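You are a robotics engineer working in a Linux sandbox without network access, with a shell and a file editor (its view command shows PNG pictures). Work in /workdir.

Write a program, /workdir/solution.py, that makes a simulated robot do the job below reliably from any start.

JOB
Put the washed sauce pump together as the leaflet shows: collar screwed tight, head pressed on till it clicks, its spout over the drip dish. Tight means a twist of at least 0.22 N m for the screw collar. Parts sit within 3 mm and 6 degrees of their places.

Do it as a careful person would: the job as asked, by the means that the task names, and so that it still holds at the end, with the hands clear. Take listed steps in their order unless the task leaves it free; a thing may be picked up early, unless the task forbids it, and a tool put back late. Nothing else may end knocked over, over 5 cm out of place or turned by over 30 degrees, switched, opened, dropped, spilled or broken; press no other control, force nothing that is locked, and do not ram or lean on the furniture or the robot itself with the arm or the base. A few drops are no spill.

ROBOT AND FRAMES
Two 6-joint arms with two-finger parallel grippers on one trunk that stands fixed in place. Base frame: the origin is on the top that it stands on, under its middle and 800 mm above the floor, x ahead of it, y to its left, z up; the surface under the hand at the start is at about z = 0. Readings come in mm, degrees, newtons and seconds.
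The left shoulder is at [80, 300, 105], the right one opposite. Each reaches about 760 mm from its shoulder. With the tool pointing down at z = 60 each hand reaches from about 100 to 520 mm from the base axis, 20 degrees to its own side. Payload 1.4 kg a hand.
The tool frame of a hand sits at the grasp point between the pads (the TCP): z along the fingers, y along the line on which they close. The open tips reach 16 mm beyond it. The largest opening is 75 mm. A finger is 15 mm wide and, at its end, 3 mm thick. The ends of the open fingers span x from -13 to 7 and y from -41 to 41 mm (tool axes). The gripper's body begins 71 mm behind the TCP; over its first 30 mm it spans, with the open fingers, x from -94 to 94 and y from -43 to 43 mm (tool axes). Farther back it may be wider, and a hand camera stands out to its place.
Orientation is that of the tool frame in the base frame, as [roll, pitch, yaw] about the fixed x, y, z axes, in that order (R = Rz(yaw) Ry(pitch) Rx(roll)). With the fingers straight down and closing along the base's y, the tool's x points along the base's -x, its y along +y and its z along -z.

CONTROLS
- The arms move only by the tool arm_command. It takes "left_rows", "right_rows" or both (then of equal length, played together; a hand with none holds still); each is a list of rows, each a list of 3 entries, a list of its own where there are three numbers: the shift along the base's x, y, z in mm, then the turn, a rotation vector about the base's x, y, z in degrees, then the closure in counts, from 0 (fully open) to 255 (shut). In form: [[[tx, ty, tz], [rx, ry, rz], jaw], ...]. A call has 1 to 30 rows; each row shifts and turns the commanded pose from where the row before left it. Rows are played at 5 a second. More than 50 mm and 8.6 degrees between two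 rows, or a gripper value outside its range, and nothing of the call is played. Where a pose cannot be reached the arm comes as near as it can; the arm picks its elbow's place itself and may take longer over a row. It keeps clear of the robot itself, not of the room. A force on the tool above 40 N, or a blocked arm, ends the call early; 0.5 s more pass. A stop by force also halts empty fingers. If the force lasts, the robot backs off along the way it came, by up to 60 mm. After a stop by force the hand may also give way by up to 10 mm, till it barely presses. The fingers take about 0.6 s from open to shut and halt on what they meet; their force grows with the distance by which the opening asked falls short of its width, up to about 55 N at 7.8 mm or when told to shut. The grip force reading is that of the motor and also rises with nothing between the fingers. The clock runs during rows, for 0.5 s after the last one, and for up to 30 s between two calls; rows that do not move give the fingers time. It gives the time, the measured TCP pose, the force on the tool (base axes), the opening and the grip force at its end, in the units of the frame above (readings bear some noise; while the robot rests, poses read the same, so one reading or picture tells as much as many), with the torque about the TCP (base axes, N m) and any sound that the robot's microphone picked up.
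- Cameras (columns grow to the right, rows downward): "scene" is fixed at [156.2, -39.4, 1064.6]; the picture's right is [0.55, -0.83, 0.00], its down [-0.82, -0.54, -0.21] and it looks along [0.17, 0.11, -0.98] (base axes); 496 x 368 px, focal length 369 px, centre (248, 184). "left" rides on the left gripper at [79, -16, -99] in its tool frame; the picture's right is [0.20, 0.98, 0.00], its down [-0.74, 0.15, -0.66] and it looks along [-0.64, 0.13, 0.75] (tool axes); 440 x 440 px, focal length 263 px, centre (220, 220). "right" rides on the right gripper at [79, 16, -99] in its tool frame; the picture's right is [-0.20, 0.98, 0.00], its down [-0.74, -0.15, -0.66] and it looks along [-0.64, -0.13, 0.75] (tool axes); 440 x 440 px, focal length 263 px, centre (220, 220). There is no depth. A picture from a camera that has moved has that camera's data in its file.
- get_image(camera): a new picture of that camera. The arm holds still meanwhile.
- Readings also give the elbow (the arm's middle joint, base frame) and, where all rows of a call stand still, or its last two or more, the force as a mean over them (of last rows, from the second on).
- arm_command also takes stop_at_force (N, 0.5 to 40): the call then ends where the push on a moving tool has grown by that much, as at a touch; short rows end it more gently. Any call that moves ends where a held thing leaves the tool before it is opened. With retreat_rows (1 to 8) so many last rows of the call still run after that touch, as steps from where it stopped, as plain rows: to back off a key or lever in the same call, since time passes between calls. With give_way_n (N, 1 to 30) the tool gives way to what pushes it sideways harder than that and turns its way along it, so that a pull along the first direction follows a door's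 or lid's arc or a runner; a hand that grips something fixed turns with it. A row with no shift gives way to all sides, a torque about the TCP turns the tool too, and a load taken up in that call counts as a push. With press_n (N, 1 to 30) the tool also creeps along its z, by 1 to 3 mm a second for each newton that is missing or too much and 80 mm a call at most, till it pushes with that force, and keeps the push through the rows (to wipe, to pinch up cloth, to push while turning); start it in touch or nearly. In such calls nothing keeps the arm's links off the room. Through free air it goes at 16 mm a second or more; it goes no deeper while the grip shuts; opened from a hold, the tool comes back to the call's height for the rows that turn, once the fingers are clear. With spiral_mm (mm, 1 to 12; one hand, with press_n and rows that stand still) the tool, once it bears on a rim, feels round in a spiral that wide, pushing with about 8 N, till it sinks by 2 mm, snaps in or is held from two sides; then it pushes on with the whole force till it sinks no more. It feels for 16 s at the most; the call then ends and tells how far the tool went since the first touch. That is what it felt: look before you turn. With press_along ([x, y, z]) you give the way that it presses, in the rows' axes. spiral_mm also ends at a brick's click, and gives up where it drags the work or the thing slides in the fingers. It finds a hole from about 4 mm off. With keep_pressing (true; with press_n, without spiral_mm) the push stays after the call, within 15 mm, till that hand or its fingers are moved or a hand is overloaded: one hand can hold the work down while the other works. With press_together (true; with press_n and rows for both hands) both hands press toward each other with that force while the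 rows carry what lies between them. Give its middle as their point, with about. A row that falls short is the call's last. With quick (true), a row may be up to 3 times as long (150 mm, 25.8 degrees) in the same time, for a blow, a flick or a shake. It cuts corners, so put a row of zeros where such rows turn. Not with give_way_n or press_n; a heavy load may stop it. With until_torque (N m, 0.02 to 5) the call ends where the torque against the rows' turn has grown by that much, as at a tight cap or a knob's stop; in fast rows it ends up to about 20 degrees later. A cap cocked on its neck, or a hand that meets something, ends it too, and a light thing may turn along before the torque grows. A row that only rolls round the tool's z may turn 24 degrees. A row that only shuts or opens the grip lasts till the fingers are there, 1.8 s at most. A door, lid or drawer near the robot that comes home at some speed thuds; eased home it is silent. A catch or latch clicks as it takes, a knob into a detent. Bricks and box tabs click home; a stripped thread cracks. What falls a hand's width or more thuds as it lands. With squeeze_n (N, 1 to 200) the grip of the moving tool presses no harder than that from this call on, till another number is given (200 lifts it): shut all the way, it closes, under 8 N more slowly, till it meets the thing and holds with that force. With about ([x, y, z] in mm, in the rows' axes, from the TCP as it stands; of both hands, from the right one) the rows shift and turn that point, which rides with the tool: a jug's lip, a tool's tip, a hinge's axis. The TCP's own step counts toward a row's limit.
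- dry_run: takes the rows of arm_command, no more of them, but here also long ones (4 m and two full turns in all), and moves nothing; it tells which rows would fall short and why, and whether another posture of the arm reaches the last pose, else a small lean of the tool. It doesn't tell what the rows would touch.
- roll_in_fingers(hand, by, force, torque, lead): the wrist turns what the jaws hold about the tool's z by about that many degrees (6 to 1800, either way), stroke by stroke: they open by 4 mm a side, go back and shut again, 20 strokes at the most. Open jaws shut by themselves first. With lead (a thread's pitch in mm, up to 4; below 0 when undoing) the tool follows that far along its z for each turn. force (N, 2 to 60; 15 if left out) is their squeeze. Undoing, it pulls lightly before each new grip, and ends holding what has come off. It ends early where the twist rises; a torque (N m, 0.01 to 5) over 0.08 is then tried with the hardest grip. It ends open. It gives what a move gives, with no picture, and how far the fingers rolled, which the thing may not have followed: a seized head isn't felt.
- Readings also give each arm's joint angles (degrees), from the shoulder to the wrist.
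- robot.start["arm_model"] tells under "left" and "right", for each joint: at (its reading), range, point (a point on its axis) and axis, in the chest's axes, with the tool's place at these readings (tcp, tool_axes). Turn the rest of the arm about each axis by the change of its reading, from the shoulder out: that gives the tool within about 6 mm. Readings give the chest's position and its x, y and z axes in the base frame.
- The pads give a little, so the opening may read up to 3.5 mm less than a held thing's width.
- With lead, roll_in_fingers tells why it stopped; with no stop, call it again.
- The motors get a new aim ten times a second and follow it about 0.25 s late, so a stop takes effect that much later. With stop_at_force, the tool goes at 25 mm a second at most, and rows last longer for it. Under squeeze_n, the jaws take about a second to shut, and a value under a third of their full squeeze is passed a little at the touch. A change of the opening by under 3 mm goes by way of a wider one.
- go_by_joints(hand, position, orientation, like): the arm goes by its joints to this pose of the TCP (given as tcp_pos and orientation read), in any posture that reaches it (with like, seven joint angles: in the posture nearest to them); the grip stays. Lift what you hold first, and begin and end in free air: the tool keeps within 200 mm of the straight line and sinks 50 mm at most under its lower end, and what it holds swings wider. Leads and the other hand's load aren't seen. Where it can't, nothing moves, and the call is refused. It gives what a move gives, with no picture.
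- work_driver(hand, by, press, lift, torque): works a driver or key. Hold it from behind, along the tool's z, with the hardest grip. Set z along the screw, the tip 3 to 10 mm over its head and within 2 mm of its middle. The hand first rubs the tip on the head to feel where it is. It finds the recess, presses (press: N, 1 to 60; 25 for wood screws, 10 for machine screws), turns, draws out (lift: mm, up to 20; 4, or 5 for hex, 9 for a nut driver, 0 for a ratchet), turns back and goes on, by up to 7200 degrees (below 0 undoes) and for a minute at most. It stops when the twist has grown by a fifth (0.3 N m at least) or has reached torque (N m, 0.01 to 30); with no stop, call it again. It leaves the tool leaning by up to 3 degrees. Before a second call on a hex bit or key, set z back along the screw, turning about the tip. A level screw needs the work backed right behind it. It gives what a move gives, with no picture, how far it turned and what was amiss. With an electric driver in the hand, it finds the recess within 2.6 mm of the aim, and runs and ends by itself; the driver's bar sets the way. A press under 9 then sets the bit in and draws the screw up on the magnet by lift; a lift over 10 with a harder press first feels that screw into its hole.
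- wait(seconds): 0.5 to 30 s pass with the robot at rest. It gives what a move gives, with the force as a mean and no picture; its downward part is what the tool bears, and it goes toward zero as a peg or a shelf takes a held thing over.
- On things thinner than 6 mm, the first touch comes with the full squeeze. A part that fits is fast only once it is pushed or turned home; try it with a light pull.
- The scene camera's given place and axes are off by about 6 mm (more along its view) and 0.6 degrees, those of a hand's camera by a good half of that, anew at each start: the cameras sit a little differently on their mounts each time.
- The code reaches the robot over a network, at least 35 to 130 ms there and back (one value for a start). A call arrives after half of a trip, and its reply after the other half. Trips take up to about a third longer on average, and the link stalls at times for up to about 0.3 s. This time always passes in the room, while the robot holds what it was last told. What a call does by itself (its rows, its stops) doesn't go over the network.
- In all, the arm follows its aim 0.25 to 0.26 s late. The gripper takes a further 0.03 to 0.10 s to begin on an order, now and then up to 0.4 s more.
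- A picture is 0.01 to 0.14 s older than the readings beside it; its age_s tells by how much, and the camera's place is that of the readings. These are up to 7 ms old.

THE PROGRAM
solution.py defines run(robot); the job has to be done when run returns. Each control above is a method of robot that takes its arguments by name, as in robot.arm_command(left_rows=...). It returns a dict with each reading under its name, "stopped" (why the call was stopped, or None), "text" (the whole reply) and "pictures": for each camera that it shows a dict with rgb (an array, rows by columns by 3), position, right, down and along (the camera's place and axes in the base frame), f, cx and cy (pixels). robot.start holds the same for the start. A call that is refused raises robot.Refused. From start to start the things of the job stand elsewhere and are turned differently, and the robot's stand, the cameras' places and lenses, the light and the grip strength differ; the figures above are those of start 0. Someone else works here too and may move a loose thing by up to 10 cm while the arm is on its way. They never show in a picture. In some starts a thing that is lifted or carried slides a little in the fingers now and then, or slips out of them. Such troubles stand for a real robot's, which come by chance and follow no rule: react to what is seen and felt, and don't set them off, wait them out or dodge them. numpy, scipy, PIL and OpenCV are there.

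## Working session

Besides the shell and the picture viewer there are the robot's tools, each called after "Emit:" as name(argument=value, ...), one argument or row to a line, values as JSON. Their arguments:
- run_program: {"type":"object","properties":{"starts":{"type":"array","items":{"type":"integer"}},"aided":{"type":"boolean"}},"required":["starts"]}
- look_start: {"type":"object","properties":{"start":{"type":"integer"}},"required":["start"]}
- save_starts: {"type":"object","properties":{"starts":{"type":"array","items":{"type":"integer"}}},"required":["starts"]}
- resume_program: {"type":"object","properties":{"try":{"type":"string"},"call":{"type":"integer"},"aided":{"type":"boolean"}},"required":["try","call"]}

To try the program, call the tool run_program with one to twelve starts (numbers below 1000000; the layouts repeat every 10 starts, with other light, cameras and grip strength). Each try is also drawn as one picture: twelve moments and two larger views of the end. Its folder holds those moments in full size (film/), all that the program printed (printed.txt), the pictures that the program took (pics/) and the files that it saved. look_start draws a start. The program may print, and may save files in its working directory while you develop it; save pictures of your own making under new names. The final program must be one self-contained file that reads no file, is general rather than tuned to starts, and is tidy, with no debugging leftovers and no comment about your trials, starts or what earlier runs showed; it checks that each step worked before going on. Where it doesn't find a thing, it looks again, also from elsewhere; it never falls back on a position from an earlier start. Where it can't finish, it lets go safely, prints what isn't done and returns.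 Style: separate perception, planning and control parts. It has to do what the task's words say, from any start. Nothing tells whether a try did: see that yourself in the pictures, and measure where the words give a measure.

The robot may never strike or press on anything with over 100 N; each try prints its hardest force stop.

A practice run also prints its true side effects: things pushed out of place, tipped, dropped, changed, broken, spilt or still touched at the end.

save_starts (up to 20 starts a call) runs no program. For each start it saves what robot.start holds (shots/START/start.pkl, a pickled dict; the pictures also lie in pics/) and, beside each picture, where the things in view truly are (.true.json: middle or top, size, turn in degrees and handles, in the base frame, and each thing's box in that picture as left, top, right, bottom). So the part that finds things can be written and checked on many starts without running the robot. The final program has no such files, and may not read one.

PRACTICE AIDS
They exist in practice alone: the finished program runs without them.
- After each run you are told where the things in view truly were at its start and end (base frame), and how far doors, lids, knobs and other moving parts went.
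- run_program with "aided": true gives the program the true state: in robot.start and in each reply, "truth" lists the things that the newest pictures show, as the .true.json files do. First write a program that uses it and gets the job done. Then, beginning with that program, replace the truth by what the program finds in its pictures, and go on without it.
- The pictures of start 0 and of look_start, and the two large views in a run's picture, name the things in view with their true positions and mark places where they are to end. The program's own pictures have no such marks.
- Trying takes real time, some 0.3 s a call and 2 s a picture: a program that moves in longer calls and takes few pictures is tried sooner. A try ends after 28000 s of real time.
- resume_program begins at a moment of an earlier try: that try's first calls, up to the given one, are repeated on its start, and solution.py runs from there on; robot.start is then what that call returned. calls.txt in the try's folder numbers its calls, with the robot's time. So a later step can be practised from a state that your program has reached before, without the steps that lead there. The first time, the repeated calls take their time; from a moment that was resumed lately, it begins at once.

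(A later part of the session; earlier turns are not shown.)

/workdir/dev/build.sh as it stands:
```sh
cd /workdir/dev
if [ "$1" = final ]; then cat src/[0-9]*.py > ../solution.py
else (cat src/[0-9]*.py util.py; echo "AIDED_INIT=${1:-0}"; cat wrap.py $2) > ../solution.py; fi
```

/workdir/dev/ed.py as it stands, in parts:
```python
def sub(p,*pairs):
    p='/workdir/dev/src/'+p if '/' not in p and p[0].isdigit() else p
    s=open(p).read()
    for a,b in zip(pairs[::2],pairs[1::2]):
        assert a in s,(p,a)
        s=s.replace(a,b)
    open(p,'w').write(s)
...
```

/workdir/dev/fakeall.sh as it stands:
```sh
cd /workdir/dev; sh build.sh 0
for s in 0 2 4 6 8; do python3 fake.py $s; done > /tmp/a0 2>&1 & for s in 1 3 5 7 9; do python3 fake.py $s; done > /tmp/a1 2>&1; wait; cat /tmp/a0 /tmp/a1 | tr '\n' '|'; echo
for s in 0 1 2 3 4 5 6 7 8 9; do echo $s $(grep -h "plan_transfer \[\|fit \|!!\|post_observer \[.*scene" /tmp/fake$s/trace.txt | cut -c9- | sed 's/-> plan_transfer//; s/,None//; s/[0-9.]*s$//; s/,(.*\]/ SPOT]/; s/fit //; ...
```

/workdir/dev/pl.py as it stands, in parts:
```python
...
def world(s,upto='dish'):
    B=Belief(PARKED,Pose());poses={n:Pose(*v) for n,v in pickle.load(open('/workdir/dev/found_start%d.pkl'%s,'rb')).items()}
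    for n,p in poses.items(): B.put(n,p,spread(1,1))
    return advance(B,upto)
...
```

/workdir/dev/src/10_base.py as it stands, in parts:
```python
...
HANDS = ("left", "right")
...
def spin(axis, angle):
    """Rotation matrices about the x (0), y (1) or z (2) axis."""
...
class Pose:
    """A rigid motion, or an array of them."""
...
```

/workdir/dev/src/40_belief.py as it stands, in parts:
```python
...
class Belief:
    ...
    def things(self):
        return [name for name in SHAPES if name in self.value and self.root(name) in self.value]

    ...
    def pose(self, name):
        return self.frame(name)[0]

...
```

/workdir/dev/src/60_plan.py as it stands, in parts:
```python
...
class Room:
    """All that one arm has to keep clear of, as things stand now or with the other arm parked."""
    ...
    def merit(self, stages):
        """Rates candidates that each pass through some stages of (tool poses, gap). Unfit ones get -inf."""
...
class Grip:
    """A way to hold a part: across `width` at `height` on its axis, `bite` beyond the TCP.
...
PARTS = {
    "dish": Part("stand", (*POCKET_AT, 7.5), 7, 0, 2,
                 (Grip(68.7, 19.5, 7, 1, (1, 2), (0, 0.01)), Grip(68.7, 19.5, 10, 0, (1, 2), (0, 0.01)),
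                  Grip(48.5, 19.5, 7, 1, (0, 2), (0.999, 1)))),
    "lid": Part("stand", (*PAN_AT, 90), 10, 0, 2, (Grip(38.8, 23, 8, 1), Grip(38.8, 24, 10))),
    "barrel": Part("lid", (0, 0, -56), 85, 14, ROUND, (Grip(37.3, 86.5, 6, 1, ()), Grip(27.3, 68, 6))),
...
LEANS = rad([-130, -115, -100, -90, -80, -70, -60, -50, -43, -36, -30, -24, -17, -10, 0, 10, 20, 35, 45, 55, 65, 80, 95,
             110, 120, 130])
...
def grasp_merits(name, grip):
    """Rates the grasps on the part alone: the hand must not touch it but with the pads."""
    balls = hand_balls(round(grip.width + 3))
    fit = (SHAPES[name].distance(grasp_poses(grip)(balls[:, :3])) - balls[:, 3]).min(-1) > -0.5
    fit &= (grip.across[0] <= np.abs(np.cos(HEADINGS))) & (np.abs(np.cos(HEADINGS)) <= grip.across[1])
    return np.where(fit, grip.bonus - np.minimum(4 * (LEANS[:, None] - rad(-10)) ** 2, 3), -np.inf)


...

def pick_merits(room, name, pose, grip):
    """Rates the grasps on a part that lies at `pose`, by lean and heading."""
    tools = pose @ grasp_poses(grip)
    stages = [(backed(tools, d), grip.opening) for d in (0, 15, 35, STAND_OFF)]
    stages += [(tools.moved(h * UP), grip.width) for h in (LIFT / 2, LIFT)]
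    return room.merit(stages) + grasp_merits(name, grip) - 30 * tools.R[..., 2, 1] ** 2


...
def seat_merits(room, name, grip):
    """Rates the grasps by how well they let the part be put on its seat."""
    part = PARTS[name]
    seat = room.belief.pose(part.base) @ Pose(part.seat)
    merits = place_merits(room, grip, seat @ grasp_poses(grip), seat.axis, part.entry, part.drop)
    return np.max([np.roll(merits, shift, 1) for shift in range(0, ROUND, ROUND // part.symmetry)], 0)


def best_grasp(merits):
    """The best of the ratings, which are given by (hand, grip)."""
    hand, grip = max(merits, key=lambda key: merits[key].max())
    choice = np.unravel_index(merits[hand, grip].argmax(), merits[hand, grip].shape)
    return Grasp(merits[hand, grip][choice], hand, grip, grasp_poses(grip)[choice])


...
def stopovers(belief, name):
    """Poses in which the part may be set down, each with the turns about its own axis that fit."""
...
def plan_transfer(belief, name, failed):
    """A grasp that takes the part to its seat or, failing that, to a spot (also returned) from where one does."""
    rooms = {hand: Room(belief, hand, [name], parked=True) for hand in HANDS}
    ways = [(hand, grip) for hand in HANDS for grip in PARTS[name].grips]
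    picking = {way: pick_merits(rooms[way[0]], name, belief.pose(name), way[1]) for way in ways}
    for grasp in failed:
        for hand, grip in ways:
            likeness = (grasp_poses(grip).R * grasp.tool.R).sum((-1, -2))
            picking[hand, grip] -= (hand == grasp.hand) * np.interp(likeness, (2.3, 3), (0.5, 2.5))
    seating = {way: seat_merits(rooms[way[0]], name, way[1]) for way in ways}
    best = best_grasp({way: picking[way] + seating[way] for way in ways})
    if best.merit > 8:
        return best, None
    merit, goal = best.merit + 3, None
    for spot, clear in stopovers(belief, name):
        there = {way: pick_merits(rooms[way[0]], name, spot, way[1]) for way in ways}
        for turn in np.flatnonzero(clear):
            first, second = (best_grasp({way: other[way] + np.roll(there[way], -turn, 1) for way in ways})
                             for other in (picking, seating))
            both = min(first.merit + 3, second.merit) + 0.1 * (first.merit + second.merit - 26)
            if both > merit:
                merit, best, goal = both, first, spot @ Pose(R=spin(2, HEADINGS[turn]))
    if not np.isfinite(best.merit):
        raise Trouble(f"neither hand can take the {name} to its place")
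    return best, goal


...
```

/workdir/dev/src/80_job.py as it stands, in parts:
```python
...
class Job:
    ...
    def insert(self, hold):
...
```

```bash
cd /workdir/dev; cat fake.py; cat pl.py; cat t_find.py; cat lib.py; (python3 t_find.py 0 8 2>&1 | tail -14)
```

```text
"""Kinematic stand-in: perfect arms, every look succeeds. Catches crashes and planning dead ends."""
import sys,os
os.environ['OPENBLAS_NUM_THREADS']='1'
s=int(sys.argv[1]);os.makedirs(f'/tmp/fake{s}',exist_ok=True);os.chdir(f'/tmp/fake{s}')
exec(compile(open('/workdir/solution.py').read(),'/workdir/solution.py','exec'))
import glob,json
d=pickle.load(open(f'/workdir/shots/{s}/start.pkl','rb'));T={}
for f in glob.glob(f'/workdir/shots/{s}/pics/*.true.json')+glob.glob(f'/workdir/shots/{(s+10)%20}/pics/*.true.json'):
    for x in json.load(open(f))['things']:T.setdefault(x['name'],x)
T.setdefault('valve ball',dict(name='valve ball',centre=[317,-47,55],size=[14,14,14],yaw=0,tilt=0))
d['truth']=list(T.values())
class Fake:
    Refused=RuntimeError;start=d
    def __init__(s): s.r=dict(d,pictures={},truth=[]);s.c={h:forward(h,read_joints(d,h)) for h in HANDS};s.pics=0
    def get_image(s,camera): s.pics+=1;return dict(pictures={camera:d['pictures'][camera]})
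    def arm_command(s,**k):
        s.r=dict(s.r)
        for h in HANDS:
            rows=k.get(h+'_rows',[]);assert len(rows)<=30
            for t,w,j in rows:
                assert norm(t)<=50 and norm(w)<=8.6 and 0<=j<=255 and isinstance(j,int),(t,w,j)
                s.c[h]=s.c[h].nudged(np.r_[t,rad(w)]);assert inverse(h,s.c[h])[1]>-.06,('limit',np.degrees(inverse(h,s.c[h])[0]));s.r['t']+=.2
                g=75*(1-j/255);B=Dev.job.belief
                for n in PARTS:
                    for gr in PARTS[n].grips:
                        if n in B.value and norm(B.pose(n)(gr.height*UP)-B.pose(h)((gr.pad_x,0,gr.bite)))<5 and (n!='dish' or abs(B.pose(n).R[:,int(gr.width<60)]@B.pose(h).R[:,1])>.8): g=max(g,gr.width-1)
                s.r[h+'_finger_gap']=round(g,1)
            s.r[h+'_tcp_pos']=s.c[h].p.tolist();s.r[h+'_orientation']=Rotation.from_matrix(s.c[h].R).as_euler('xyz',degrees=True).tolist()
        s.r['t']+=.6;return s.r
fit_outlines=lambda o,C,t=0:Match(np.zeros(6),np.eye(6)*1e-3,np.zeros(6),.9,10,sum(map(len,o)))
import glob
def _locate(views,board,name,tiles):
    p=pickle.load(open('/workdir/dev/found_start%d.pkl'%(s%10),'rb'))[name]
    return 1,Pose(*p)
locate=_locate;shows=lambda *a:None;Survey.views=lambda S:[];Survey.calibrate=lambda S:0
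def find_board(B,shot): B.put('board',Pose(*pickle.load(open('/workdir/dev/found_start%d.pkl'%(s%10),'rb'))['board']),spread(1,1));return True
_exp=Job.expect_seated
def _check(j,h): j.belief.value[h.name]=Pose(h.seat.p.copy(),h.seat.R);_exp(j,h)
Job.expect_seated=_check
_turn=Arms.turn
def turn(A,*a):
    _turn(A,*a);c=A.belief.value['collar'];c.p[2]=max(18,c.p[2]-3);return c.p[2]==18
Arms.turn=turn
def bear(A,*a): A.sounds+='snap'*(Dev.job.hold is not None)
Arms.bear=bear;Arms.exerted=lambda *a:(np.zeros(3),-UP)
overlay=lambda *a:np.zeros((4,4,3),np.uint8);cv2.imwrite=lambda *a:0
r=Fake();run(r);print(s,'t',round(r.r['t']),'pics',r.pics,'calls',Dev.job.robot.n,'cpu',round(time.process_time()))
from crops import *
def world(s,upto='dish'):
    B=Belief(PARKED,Pose());poses={n:Pose(*v) for n,v in pickle.load(open('/workdir/dev/found_start%d.pkl'%s,'rb')).items()}
    for n,p in poses.items(): B.put(n,p,spread(1,1))
    return advance(B,upto)
def advance(B,upto):
    for n in PARTS:
        if n==upto: break
        B.put(n,Pose(PARTS[n].seat),spread(1,1),PARTS[n].base)
        if n in('ball','spring'):B.drop(n)
    return B
from crops import *
loc0=locate
def locate(views,board,name,tiles):
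    t0=time.time();r=loc0(views,board,name,tiles);R[name]=r[0],time.time()-t0;return r
import lib;lib.locate=locate
for run in (RUNS[int(sys.argv[1])::2] if len(sys.argv)<3 else ['009_start'+a for a in sys.argv[2:]]):
    B,first,shots,tr=load(run);t0=time.time();R={}
    for h in HANDS: B.see_fingers(first[h].picture())
    B.read(shots[0].joints,shots[0].gaps);find_board(B,shots[0])
    S=Survey(B,shots);S.calibrate();S.views()
    b=B.pose('board').p;tiles=[b+(x,y,0) for x in np.arange(-110,200,60) for y in np.arange(-310,240,60)]
    miss=S.find(['stand'],[t for t in tiles if t[1]<b[1]-150])+S.find(list(SOUGHT)[1:],tiles)
    G=truth_pose(tr['board'])@B.pose('board').inv();o=[]
    for n in SOUGHT:
        if n in miss: o.append('%s MISSING %.2f'%(n,R[n][0]));continue
        p=G@B.pose(n);x=tr[n];c=p((0,-33.5 if n=='head' else 0,x['size'][2]/2))
        o.append('%s %.2f%s t%.0f/%d'%(n[:3],R[n][0],fmt(c-x['centre'],0),np.degrees(np.arccos(p.axis[2])),x['tilt']*(n!='ball'))+('' if n in ROUND_PARTS else ' y%.0f'%np.degrees(wrap(p.yaw-rad(x['yaw']),np.pi if n in('lid','dish') else 2*np.pi))))
    pickle.dump({n:((G@B.pose(n)).p,(G@B.pose(n)).R) for n in B.things()},open("found_%s.pkl"%run[4:],"wb"));sup={n:[] for n in SHAPES}
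    for i,pic in enumerate(S.replay(S.pictures)):
        seen=B.look(pic);cv2.imwrite('/tmp/f_%s_%02d.png'%(run[4:],i),overlay(pic,B,seen))
        for n,m in seen.items():
            if m is not None: sup[n].append(m.support if m else 0)
    print(run[9:],'%.0fs'%(time.time()-t0),' '.join(o));print('     ',' '.join('%s %d/%d %.2f'%(n[:3],sum(np.array(v)>0),len(v),np.mean([a for a in v if a] or [0])) for n,v in sup.items()),flush=True)
import resource;print('peak MB',resource.getrusage(0).ru_maxrss//1024)
import glob,sys,pickle,time,os
os.environ.setdefault('OMP_NUM_THREADS','1');os.environ.setdefault('OPENBLAS_NUM_THREADS','1')
sys.path.insert(0,'/workdir/dev')
for _f in sorted(glob.glob('/workdir/dev/src/[0-9]*.py')): exec(compile(open(_f).read(),_f,'exec'))
exec(compile(open('/workdir/dev/util.py').read(),'/workdir/dev/util.py','exec'))
from mont import mont
np.set_printoptions(precision=2,suppress=True,linewidth=170)
8 73s sta 1.03(-0 -0 1) t0/0 y-0 lid 1.10(-0 0 -0) t0/0 y0 hea 1.11(0 -0 0) t1/1 y-0 dis 1.26(-0 -0 0) t0/0 y0 col 1.02(-0 0 1) t0/0 bar 1.05(0 0 1) t0/0 spr 1.02(1 1 1) t0/0 pis 0.90(0 0 1) t0/0 bal 0.91(-1 -0 0) t0/0
      boa 17/18 0.90 sta 11/12 0.77 dis 13/13 0.81 lid 15/16 0.87 bar 10/10 0.82 bal 4/7 0.76 spr 7/7 0.79 pis 11/13 0.72 col 11/11 0.89 hea 12/12 0.83
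peak MB 289
```

```bash
cd /workdir/dev; cat > /tmp/p5.py <<'E'
import sys;sys.path.insert(0,'/workdir/dev')
from pl import *
for s in (5,6):
    B=world(s);name='dish'
    print(s,'board',B.pose('board').p,'stand',B.pose('stand').p,np.degrees(B.pose('stand').yaw),'dish',B.pose('dish').p,np.degrees(B.pose('dish').yaw))
    for hand in HANDS:
        room=Room(B,hand,[name],parked=True)
        for g in PARTS[name].grips:
            gm=grasp_merits(name,g);pm=pick_merits(room,name,B.pose(name),g);sm=seat_merits(room,name,g)
            print(hand,g.width,g.bite,'leans',np.degrees(LEANS[np.isfinite(gm).any(1)]).round(),'pick',pm.max().round(1),np.degrees(LEANS[np.isfinite(pm).any(1)]).round(),'seat',sm.max().round(1),np.degrees(LEANS[np.isfinite(sm+gm).any(1)]).round(),(pm+sm).max())
E
python3 /tmp/p5.py
```

```text
5 board [342.  90.  48.] stand [ 325.   -207.81   46.03] -26.854802524602093 dish [271.98 263.09  48.26] 4.022557027998135
left 68.7 7 leans [-130. -115. -100.  -90.  -80.  -70.  -60.  -50.  -43.  -36.  -30.  -24.  -17.  -10.    0.   10.   20.   35.   45.   55.   65.   80.   95.  110.  120.  130.] pick 7.6 [-17. -10.   0.  10.  20.] seat -inf [] -inf
left 68.7 10 leans [-130. -115. -100.  -90.  -80.  -70.  -60.  -50.  -43.  -36.  -30.  -24.  -17.  -10.    0.   10.   20.   35.   45.   55.   65.   80.   95.  110.  120.  130.] pick 6.4 [-17. -10.   0.  10.  20.] seat -inf [] -inf
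left 48.5 7 leans [-130. -115. -100.  -90.  -80.  -70.  -60.  -50.  -43.  -36.  -30.  -24.  -17.  -10.    0.   10.   20.   35.   45.   55.   65.   80.   95.  110.  120.  130.] pick -inf [] seat -inf [] -inf
right 68.7 7 leans [-130. -115. -100.  -90.  -80.  -70.  -60.  -50.  -43.  -36.  -30.  -24.  -17.  -10.    0.   10.   20.   35.   45.   55.   65.   80.   95.  110.  120.  130.] pick -inf [] seat 7.1 [-43. -36. -30. -24. -17.   0.  10.  20.  35.  45.] -inf
right 68.7 10 leans [-130. -115. -100.  -90.  -80.  -70.  -60.  -50.  -43.  -36.  -30.  -24.  -17.  -10.    0.   10.   20.   35.   45.   55.   65.   80.   95.  110.  120.  130.] pick -inf [] seat 7.5 [-50. -43. -36. -30. -24. -17.   0.  10.  20.  35.  45.] -inf
right 48.5 7 leans [-130. -115. -100.  -90.  -80.  -70.  -60.  -50.  -43.  -36.  -30.  -24.  -17.  -10.    0.   10.   20.   35.   45.   55.   65.   80.   95.  110.  120.  130.] pick -inf [] seat 7.1 [] -inf
6 board [292.  90.  48.] stand [ 251.   -129.98   48.36] -90.01418896382202 dish [199.1  229.64  52.62] -12.049704147503341
left 68.7 7 leans [-130. -115. -100.  -90.  -80.  -70.  -60.  -50.  -43.  -36.  -30.  -24.  -17.  -10.    0.   10.   20.   35.   45.   55.   65.   80.   95.  110.  120.  130.] pick 6.6 [-17. -10.   0.  10.  20.] seat -1.3 [-24. -17.] -0.1396636707251213
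left 68.7 10 leans [-130. -115. -100.  -90.  -80.  -70.  -60.  -50.  -43.  -36.  -30.  -24.  -17.  -10.    0.   10.   20.   35.   45.   55.   65.   80.   95.  110.  120.  130.] pick 5.5 [-17. -10.   0.  10.  20.] seat -0.7 [-24. -17.] -0.5919858596417131
left 48.5 7 leans [-130. -115. -100.  -90.  -80.  -70.  -60.  -50.  -43.  -36.  -30.  -24.  -17.  -10.    0.   10.   20.   35.   45.   55.   65.   80.   95.  110.  120.  130.] pick -3.0 [10.] seat -0.4 [] -inf
right 68.7 7 leans [-130. -115. -100.  -90.  -80.  -70.  -60.  -50.  -43.  -36.  -30.  -24.  -17.  -10.    0.   10.   20.   35.   45.   55.   65.   80.   95.  110.  120.  130.] pick -inf [] seat 7.1 [-43. -36. -30. -24. -17.  10.  20.] -inf
right 68.7 10 leans [-130. -115. -100.  -90.  -80.  -70.  -60.  -50.  -43.  -36.  -30.  -24.  -17.  -10.    0.   10.   20.   35.   45.   55.   65.   80.   95.  110.  120.  130.] pick -3.1 [-43.] seat 7.5 [-36. -30. -24. -17.  10.  20.] -inf
right 48.5 7 leans [-130. -115. -100.  -90.  -80.  -70.  -60.  -50.  -43.  -36.  -30.  -24.  -17.  -10.    0.   10.   20.   35.   45.   55.   65.   80.   95.  110.  120.  130.] pick -inf [] seat 7.1 [] -inf
```

```bash
cd /workdir/dev; cat > /tmp/p5.py <<'E'
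import sys;sys.path.insert(0,'/workdir/dev')
from pl import *
for s in (5,6):
    B=world(s);name='dish'
    print({n:B.pose(n).p[:2].round() for n in B.things()})
    rooms={h:Room(B,h,[name],parked=True) for h in HANDS}
    for spot,clear in stopovers(B,name):
        print(spot.p,clear.sum(),[[np.degrees(LEANS[np.isfinite(pick_merits(rooms[h],name,spot@Pose(R=spin(2,0)),Grip(68.7,19.5,7,1,(1,2),(0,1)))[:, (np.flatnonzero(clear)+9)%36]).any(1)]).round()] for h in HANDS])
E
python3 /tmp/p5.py; diff <(cat src_010/60_plan.py) src/60_plan.py | grep -n "dish\|free_spots\|clear" | head -20
```

```text
{'board': array([342.,  90.]), 'stand': array([ 325., -208.]), 'dish': array([272., 263.]), 'lid': array([410., 145.]), 'barrel': array([ 496., -133.]), 'ball': array([263., -67.]), 'spring': array([354., 254.]), 'piston': array([510., -68.]), 'collar': array([232.,  60.]), 'head': array([251., 142.])}
[322.  20.  54.] 2 [[array([], dtype=float64)], [array([], dtype=float64)]]
[277.   5.  54.] 2 [[array([-50., -43., -36., -30.])], [array([-30.,  20.,  35.])]]
[367.  35.  54.] 12 [[array([-43., -36., -30., -24., -17., -10.])], [array([-43., -36., -30., -24., -17.,  10.,  20.,  35.])]]
[322.  80.  54.] 6 [[array([-50., -43., -36., -30., -24., -17., -10.,   0.,  10.,  20.,  35.])], [array([-50., -43., -36., -30., -24., -17.])]]
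[382. -85.  48.] 36 [[array([-43., -36., -30., -24.])], [array([-43., -36., -30., -24.,   0.,  10.,  20.,  35.])]]
[427. -85.  48.] 36 [[array([-43., -36., -30.])], [array([-43., -36., -30., -24., -17., -10.,   0.,  10.])]]
[337. -70.  48.] 4 [[array([-43., -36., -30., -24.])], [array([0.])]]
[262. -85.  48.] 10 [[array([-50., -43., -36., -30., -24., -17.,  20.])], [array([-50., -43., -36., -30., -24., -17.,   0.,  10.,  20.,  35.])]]
[502.  20.  48.] 10 [[array([-43., -36., -30., -24.])], [array([-43., -36., -30.])]]
[502.  65.  48.] 8 [[array([-43., -36., -30., -24.])], [array([-43., -36.])]]
[502. 110.  48.] 6 [[array([-43., -36., -30., -24., -17.])], [array([], dtype=float64)]]
[ 247. -130.   48.] 2 [[array([-36., -30., -24., -17.,  10.])], [array([-50., -43., -36., -30., -24., -17.,  10.,  20.])]]
[502. 155.  48.] 8 [[array([-43., -36., -30., -24., -17.])], [array([], dtype=float64)]]
[502. 215.  48.] 16 [[array([-43., -36., -30., -24., -17.])], [array([], dtype=float64)]]
{'board': array([292.,  90.]), 'stand': array([ 251., -130.]), 'dish': array([199., 230.]), 'lid': array([360., 145.]), 'barrel': array([437., -91.]), 'ball': array([317., -47.]), 'spring': array([184.,  97.]), 'piston': array([475.,  17.]), 'collar': array([204.,  15.]), 'head': array([271., 188.])}
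[287.   5.  54.] 10 [[array([-36., -30., -24., -17., -10.])], [array([], dtype=float64)]]
[317.  35.  54.] 12 [[array([-43., -36., -30., -24., -17., -10.,   0.])], [array([-43., -36., -30., -24., -17., -10.,   0.,  10.,  20.,  35.])]]
[ 392. -160.   48.] 36 [[array([], dtype=float64)], [array([-50., -43., -36., -30.,   0.,  20.,  35.,  45.])]]
[377. -85.  48.] 6 [[array([], dtype=float64)], [array([], dtype=float64)]]
[452.  80.  48.] 10 [[array([-43., -36., -30., -24., -17.])], [array([-43., -36., -30.])]]
[452. 125.  48.] 10 [[array([-43., -36., -30., -24., -17.])], [array([-43.])]]
[ 437. -160.   48.] 36 [[array([], dtype=float64)], [array([-50., -43., -36., -30., -24., -17., -10.,   0.,  10.])]]
[452. -40.  48.] 4 [[array([], dtype=float64)], [array([], dtype=float64)]]
[452. 170.  48.] 8 [[array([-43., -36., -30., -24., -17.])], [array([], dtype=float64)]]
[197. 170.  54.] 2 [[array([-50., -43., -36., -30., -24., -17., -10.,   0.,  10.,  20.])], [array([], dtype=float64)]]
[452. 215.  48.] 14 [[array([-43., -36., -30., -24., -17.,  20.])], [array([], dtype=float64)]]
6:<     """All that one arm has to keep clear of, as things stand now."""
8:>     """All that one arm has to keep clear of, as things stand now or with the other arm parked."""
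104:>     for spot, clear in stopovers(belief, name):
105:>         poses = spot @ Pose(np.zeros((clear.sum(), 3)), spin(2, HEADINGS[clear]))
133:<         for i in np.flatnonzero(Room(belief, hand, other_arm=False).clearance(q[:900], FULL_OPENING, floor) > 25):
135:>         for i in np.flatnonzero(Room(belief, hand, parked=True).clearance(q[:900], FULL_OPENING, floor) > 25):
```

```bash
cd /workdir/dev; cat > /tmp/p5.py <<'E'
import sys;sys.path.insert(0,'/workdir/dev')
from pl import *
B=world(5);name='dish';g=PARTS[name].grips[0]
rooms={h:Room(B,h,[name],parked=True) for h in HANDS}
def sh(m): return [(int(np.degrees(LEANS[i]).round()),j*10,round(m[i,j],1)) for i,j in np.argwhere(np.isfinite(m))]
pk=pick_merits(rooms['left'],name,B.pose(name),g);st=seat_merits(rooms['right'],name,g)
print('pick',sh(pk));print('seat',sh(st+grasp_merits(name,g)))
for spot,clear in stopovers(B,name)[:8]:
    there={h:pick_merits(rooms[h],name,spot,g) for h in HANDS}
    print(spot.p,np.flatnonzero(clear)*10,sh(there['left']),sh(there['right']))
E
python3 /tmp/p5.py | sed 's/np.float64//g;s/np.int64//g'
```

```text
pick [(-17, (90), (6.1)), (-10, (90), (5.4)), (-10, (270), (7.1)), (0, (90), (-1.3)), (0, (270), (7.6)), (10, (270), (6.7)), (20, (270), (5.3))]
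seat [(-43, (90), (4.7)), (-43, (270), (4.7)), (-36, (90), (5.5)), (-36, (270), (5.5)), (-30, (90), (6.4)), (-30, (270), (6.4)), (-24, (90), (5.8)), (-24, (270), (5.8)), (-17, (90), (0.7)), (-17, (270), (0.7)), (0, (90), (3.1)), (0, (270), (3.1)), (10, (90), (6.3)), (10, (270), (6.3)), (20, (90), (6.7)), (20, (270), (6.7)), (35, (90), (5.0)), (35, (270), (5.0)), (45, (90), (2.1)), (45, (270), (2.1))]
[322.  20.  54.] [ 30 210] [(-36, (270), (7.2)), (-30, (270), (8.0)), (-24, (270), (8.3)), (-17, (270), (8.4)), (-10, (270), (8.0))] [(-17, (90), (5.4)), (-10, (90), (7.2))]
[277.   5.  54.] [ 50 230] [(-36, (270), (6.0)), (-30, (270), (8.0)), (-24, (270), (8.3)), (-17, (270), (8.4)), (-10, (270), (8.5)), (0, (270), (3.5))] [(-10, (90), (6.9))]
[367.  35.  54.] [ 40  50  60  70  80  90 220 230 240 250 260 270] [(-43, (270), (4.3)), (-36, (270), (7.5)), (-30, (270), (8.0)), (-24, (270), (8.3)), (-17, (270), (8.4)), (-10, (270), (7.0))] [(-30, (90), (-4.1)), (-24, (90), (3.6)), (-17, (90), (6.4))]
[322.  80.  54.] [110 120 130 290 300 310] [(-43, (270), (5.1)), (-36, (270), (7.5)), (-30, (270), (7.4)), (-24, (270), (7.0)), (-17, (270), (4.8)), (-10, (270), (4.9)), (0, (270), (2.7)), (20, (90), (0.7))] [(-43, (90), (2.1)), (-36, (90), (6.5)), (-30, (90), (7.3)), (-24, (90), (7.7)), (-17, (90), (6.9))]
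[382. -85.  48.] [  0  10  20  30  40  50  60  70  80  90 100 110 120 130 140 150 160 170 180 190 200 210 220 230 240 250 260 270 280 290 300 310 320 330 340 350] [(-43, (270), (6.5)), (-36, (270), (6.2)), (-30, (270), (6.7)), (-24, (270), (3.1))] [(0, (90), (1.6))]
[427. -85.  48.] [  0  10  20  30  40  50  60  70  80  90 100 110 120 130 140 150 160 170 180 190 200 210 220 230 240 250 260 270 280 290 300 310 320 330 340 350] [(-43, (270), (6.5)), (-36, (270), (6.2)), (-30, (270), (3.4))] []
[337. -70.  48.] [160 170 340 350] [(-43, (270), (4.3)), (-36, (270), (7.4)), (-30, (270), (8.0)), (-24, (270), (6.0))] [(0, (90), (4.4))]
[262. -85.  48.] [ 40  50  60  70 110 220 230 240 250 290] [(-36, (270), (6.9)), (-30, (270), (5.1)), (-24, (270), (3.5))] [(0, (90), (5.9)), (10, (90), (2.6))]
```

```bash
cd /workdir/dev; cat ed.py; python3 - <<'E'
from ed import *
sub('60_plan.py','''def pick_merits(room, name, pose, grip):''','''def pick_merits(room, pose, grip):''',
'''room.merit(stages) + grasp_merits(name, grip) - 30''','''room.merit(stages) - 30''',
'''def best_grasp(merits):
    """The best of the ratings, which are given by (hand, grip)."""
''','''def best_grasp(name, merits):
    """The best grasp on a part, given ratings of the room that the arm has, by (hand, grip)."""
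    merits = {(hand, grip): merit + grasp_merits(name, grip) for (hand, grip), merit in merits.items()}
''',
'''pick_merits(rooms[way[0]], name, belief.pose(name), way[1])''','''pick_merits(rooms[way[0]], belief.pose(name), way[1])''',
'''best_grasp({way: picking''','''best_grasp(name, {way: picking''',
'''pick_merits(rooms[way[0]], name, spot, way[1])''','''pick_merits(rooms[way[0]], spot, way[1])''',
'''best_grasp({way: other[way]''','''best_grasp(name, {way: other[way]''')
E
sh fakeall.sh
```

```text
def sub(p,*pairs):
    p='/workdir/dev/src/'+p if '/' not in p and p[0].isdigit() else p
    s=open(p).read()
    for a,b in zip(pairs[::2],pairs[1::2]):
        assert a in s,(p,a)
        s=s.replace(a,b)
    open(p,'w').write(s)
def cut(p,a,b,new):
    p='/workdir/dev/src/'+p if '/' not in p and p[0].isdigit() else p
    s=open(p).read();i=s.index(a);j=s.index(b,i) if b else len(s)
    open(p,'w').write(s[:i]+new+s[j:])
0 t 451 pics 107 calls 250 cpu 36|2 t 478 pics 112 calls 266 cpu 46|4 t 438 pics 107 calls 251 cpu 31|6 t 466 pics 112 calls 266 cpu 54|8 t 429 pics 107 calls 248 cpu 48|1 t 468 pics 112 calls 263 cpu 65|3 t 460 pics 112 calls 265 cpu 42|5 t 486 pics 112 calls 267 cpu 47|7 t 471 pics 112 calls 265 cpu 39|9 t 468 pics 112 calls 266 cpu 51|
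0 dish [L m13.8 -30] !! NoWay the R camera has no view of that NOOBS lid [L m11.0 -43] barrel [R m11.3 -70] ball [R m13.7 -24] spring [L m14.3 -43] piston [R m14.9 -30] collar [R m13.5 -30] head [L m14.0 -50]
1 dish [R m14.7 -36 SPOT] [R m14.1 -30] lid [L m14.5 -30] barrel [R m14.8 -36] ball [R m13.7 -24] spring [L m15.4 -30] piston [R m15.5 -30] collar [L m14.4 -30] !! NoWay the R camera has no view of that NOOBS head [R m11.6 -50]
2 dish [L m14.4 -10 SPOT] [R m14.4 -30] lid [L m13.7 -43] barrel [R m13.2 -50] ball [R m13.8 -24] spring [R m15.8 -24] piston [R m14.9 -36] collar [R m14.1 -30] head [R m12.5 -50]
3 dish [L m16.0 -10 SPOT] [R m14.4 -30] lid [L m14.3 -30] barrel [R m14.3 -43] ball [R m14.2 -24] spring [R m15.4 -30] piston [L m14.7 -43] collar [R m14.3 -30] head [R m14.0 -50]
4 dish [L m13.6 -24] lid [L m14.2 -36] barrel [R m14.3 -43] ball [L m12.9 -36] spring [R m15.6 -24] piston [L m14.7 -43] collar [R m14.1 -30] head [L m13.3 -43]
5 dish [L m14.3 -10 SPOT] [R m14.4 -30] lid [R m12.5 -36] barrel [R m14.8 -36] ball [R m13.3 -30] spring [L m12.7 -50] piston [R m15.5 -30] collar [R m14.0 -30] head [R m13.7 -36]
6 dish [L m13.1 -10 SPOT] [R m14.4 -30] lid [R m14.5 -30] barrel [R m14.8 -36] ball [L m8.8 -43] spring [R m15.6 -24] piston [R m15.2 -36] collar [R m14.0 -30] head [R m15.1 -36]
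7 dish [L m15.3 -10 SPOT] [L m14.4 -30] lid [R m14.2 -36] barrel [R m14.8 -36] ball [R m13.9 -24] spring [R m15.8 -24] piston [L m13.0 -60] collar [R m14.5 -30] head [R m12.8 -50]
8 dish [L m9.5 -24] !! NoWay the R camera has no view of that NOOBS lid [L m14.5 -30] barrel [R m14.8 -36] ball [L m12.6 -36] spring [R m13.0 -50] piston [R m15.3 -30] collar [R m13.2 -36] head [R m15.2 -36]
9 dish [R m12.5 -30 SPOT] [R m14.4 -30] lid [L m14.5 -30] barrel [R m14.8 -36] ball [L m11.5 -30] spring [R m15.4 -30] piston [R m15.2 -36] collar [L m13.8 -36] !! NoWay the R camera has no view of that NOOBS head [R m14.7 -43]
```

```bash
cd /workdir
cp -r dev/src dev/src_012
```

```text
(no output)
```

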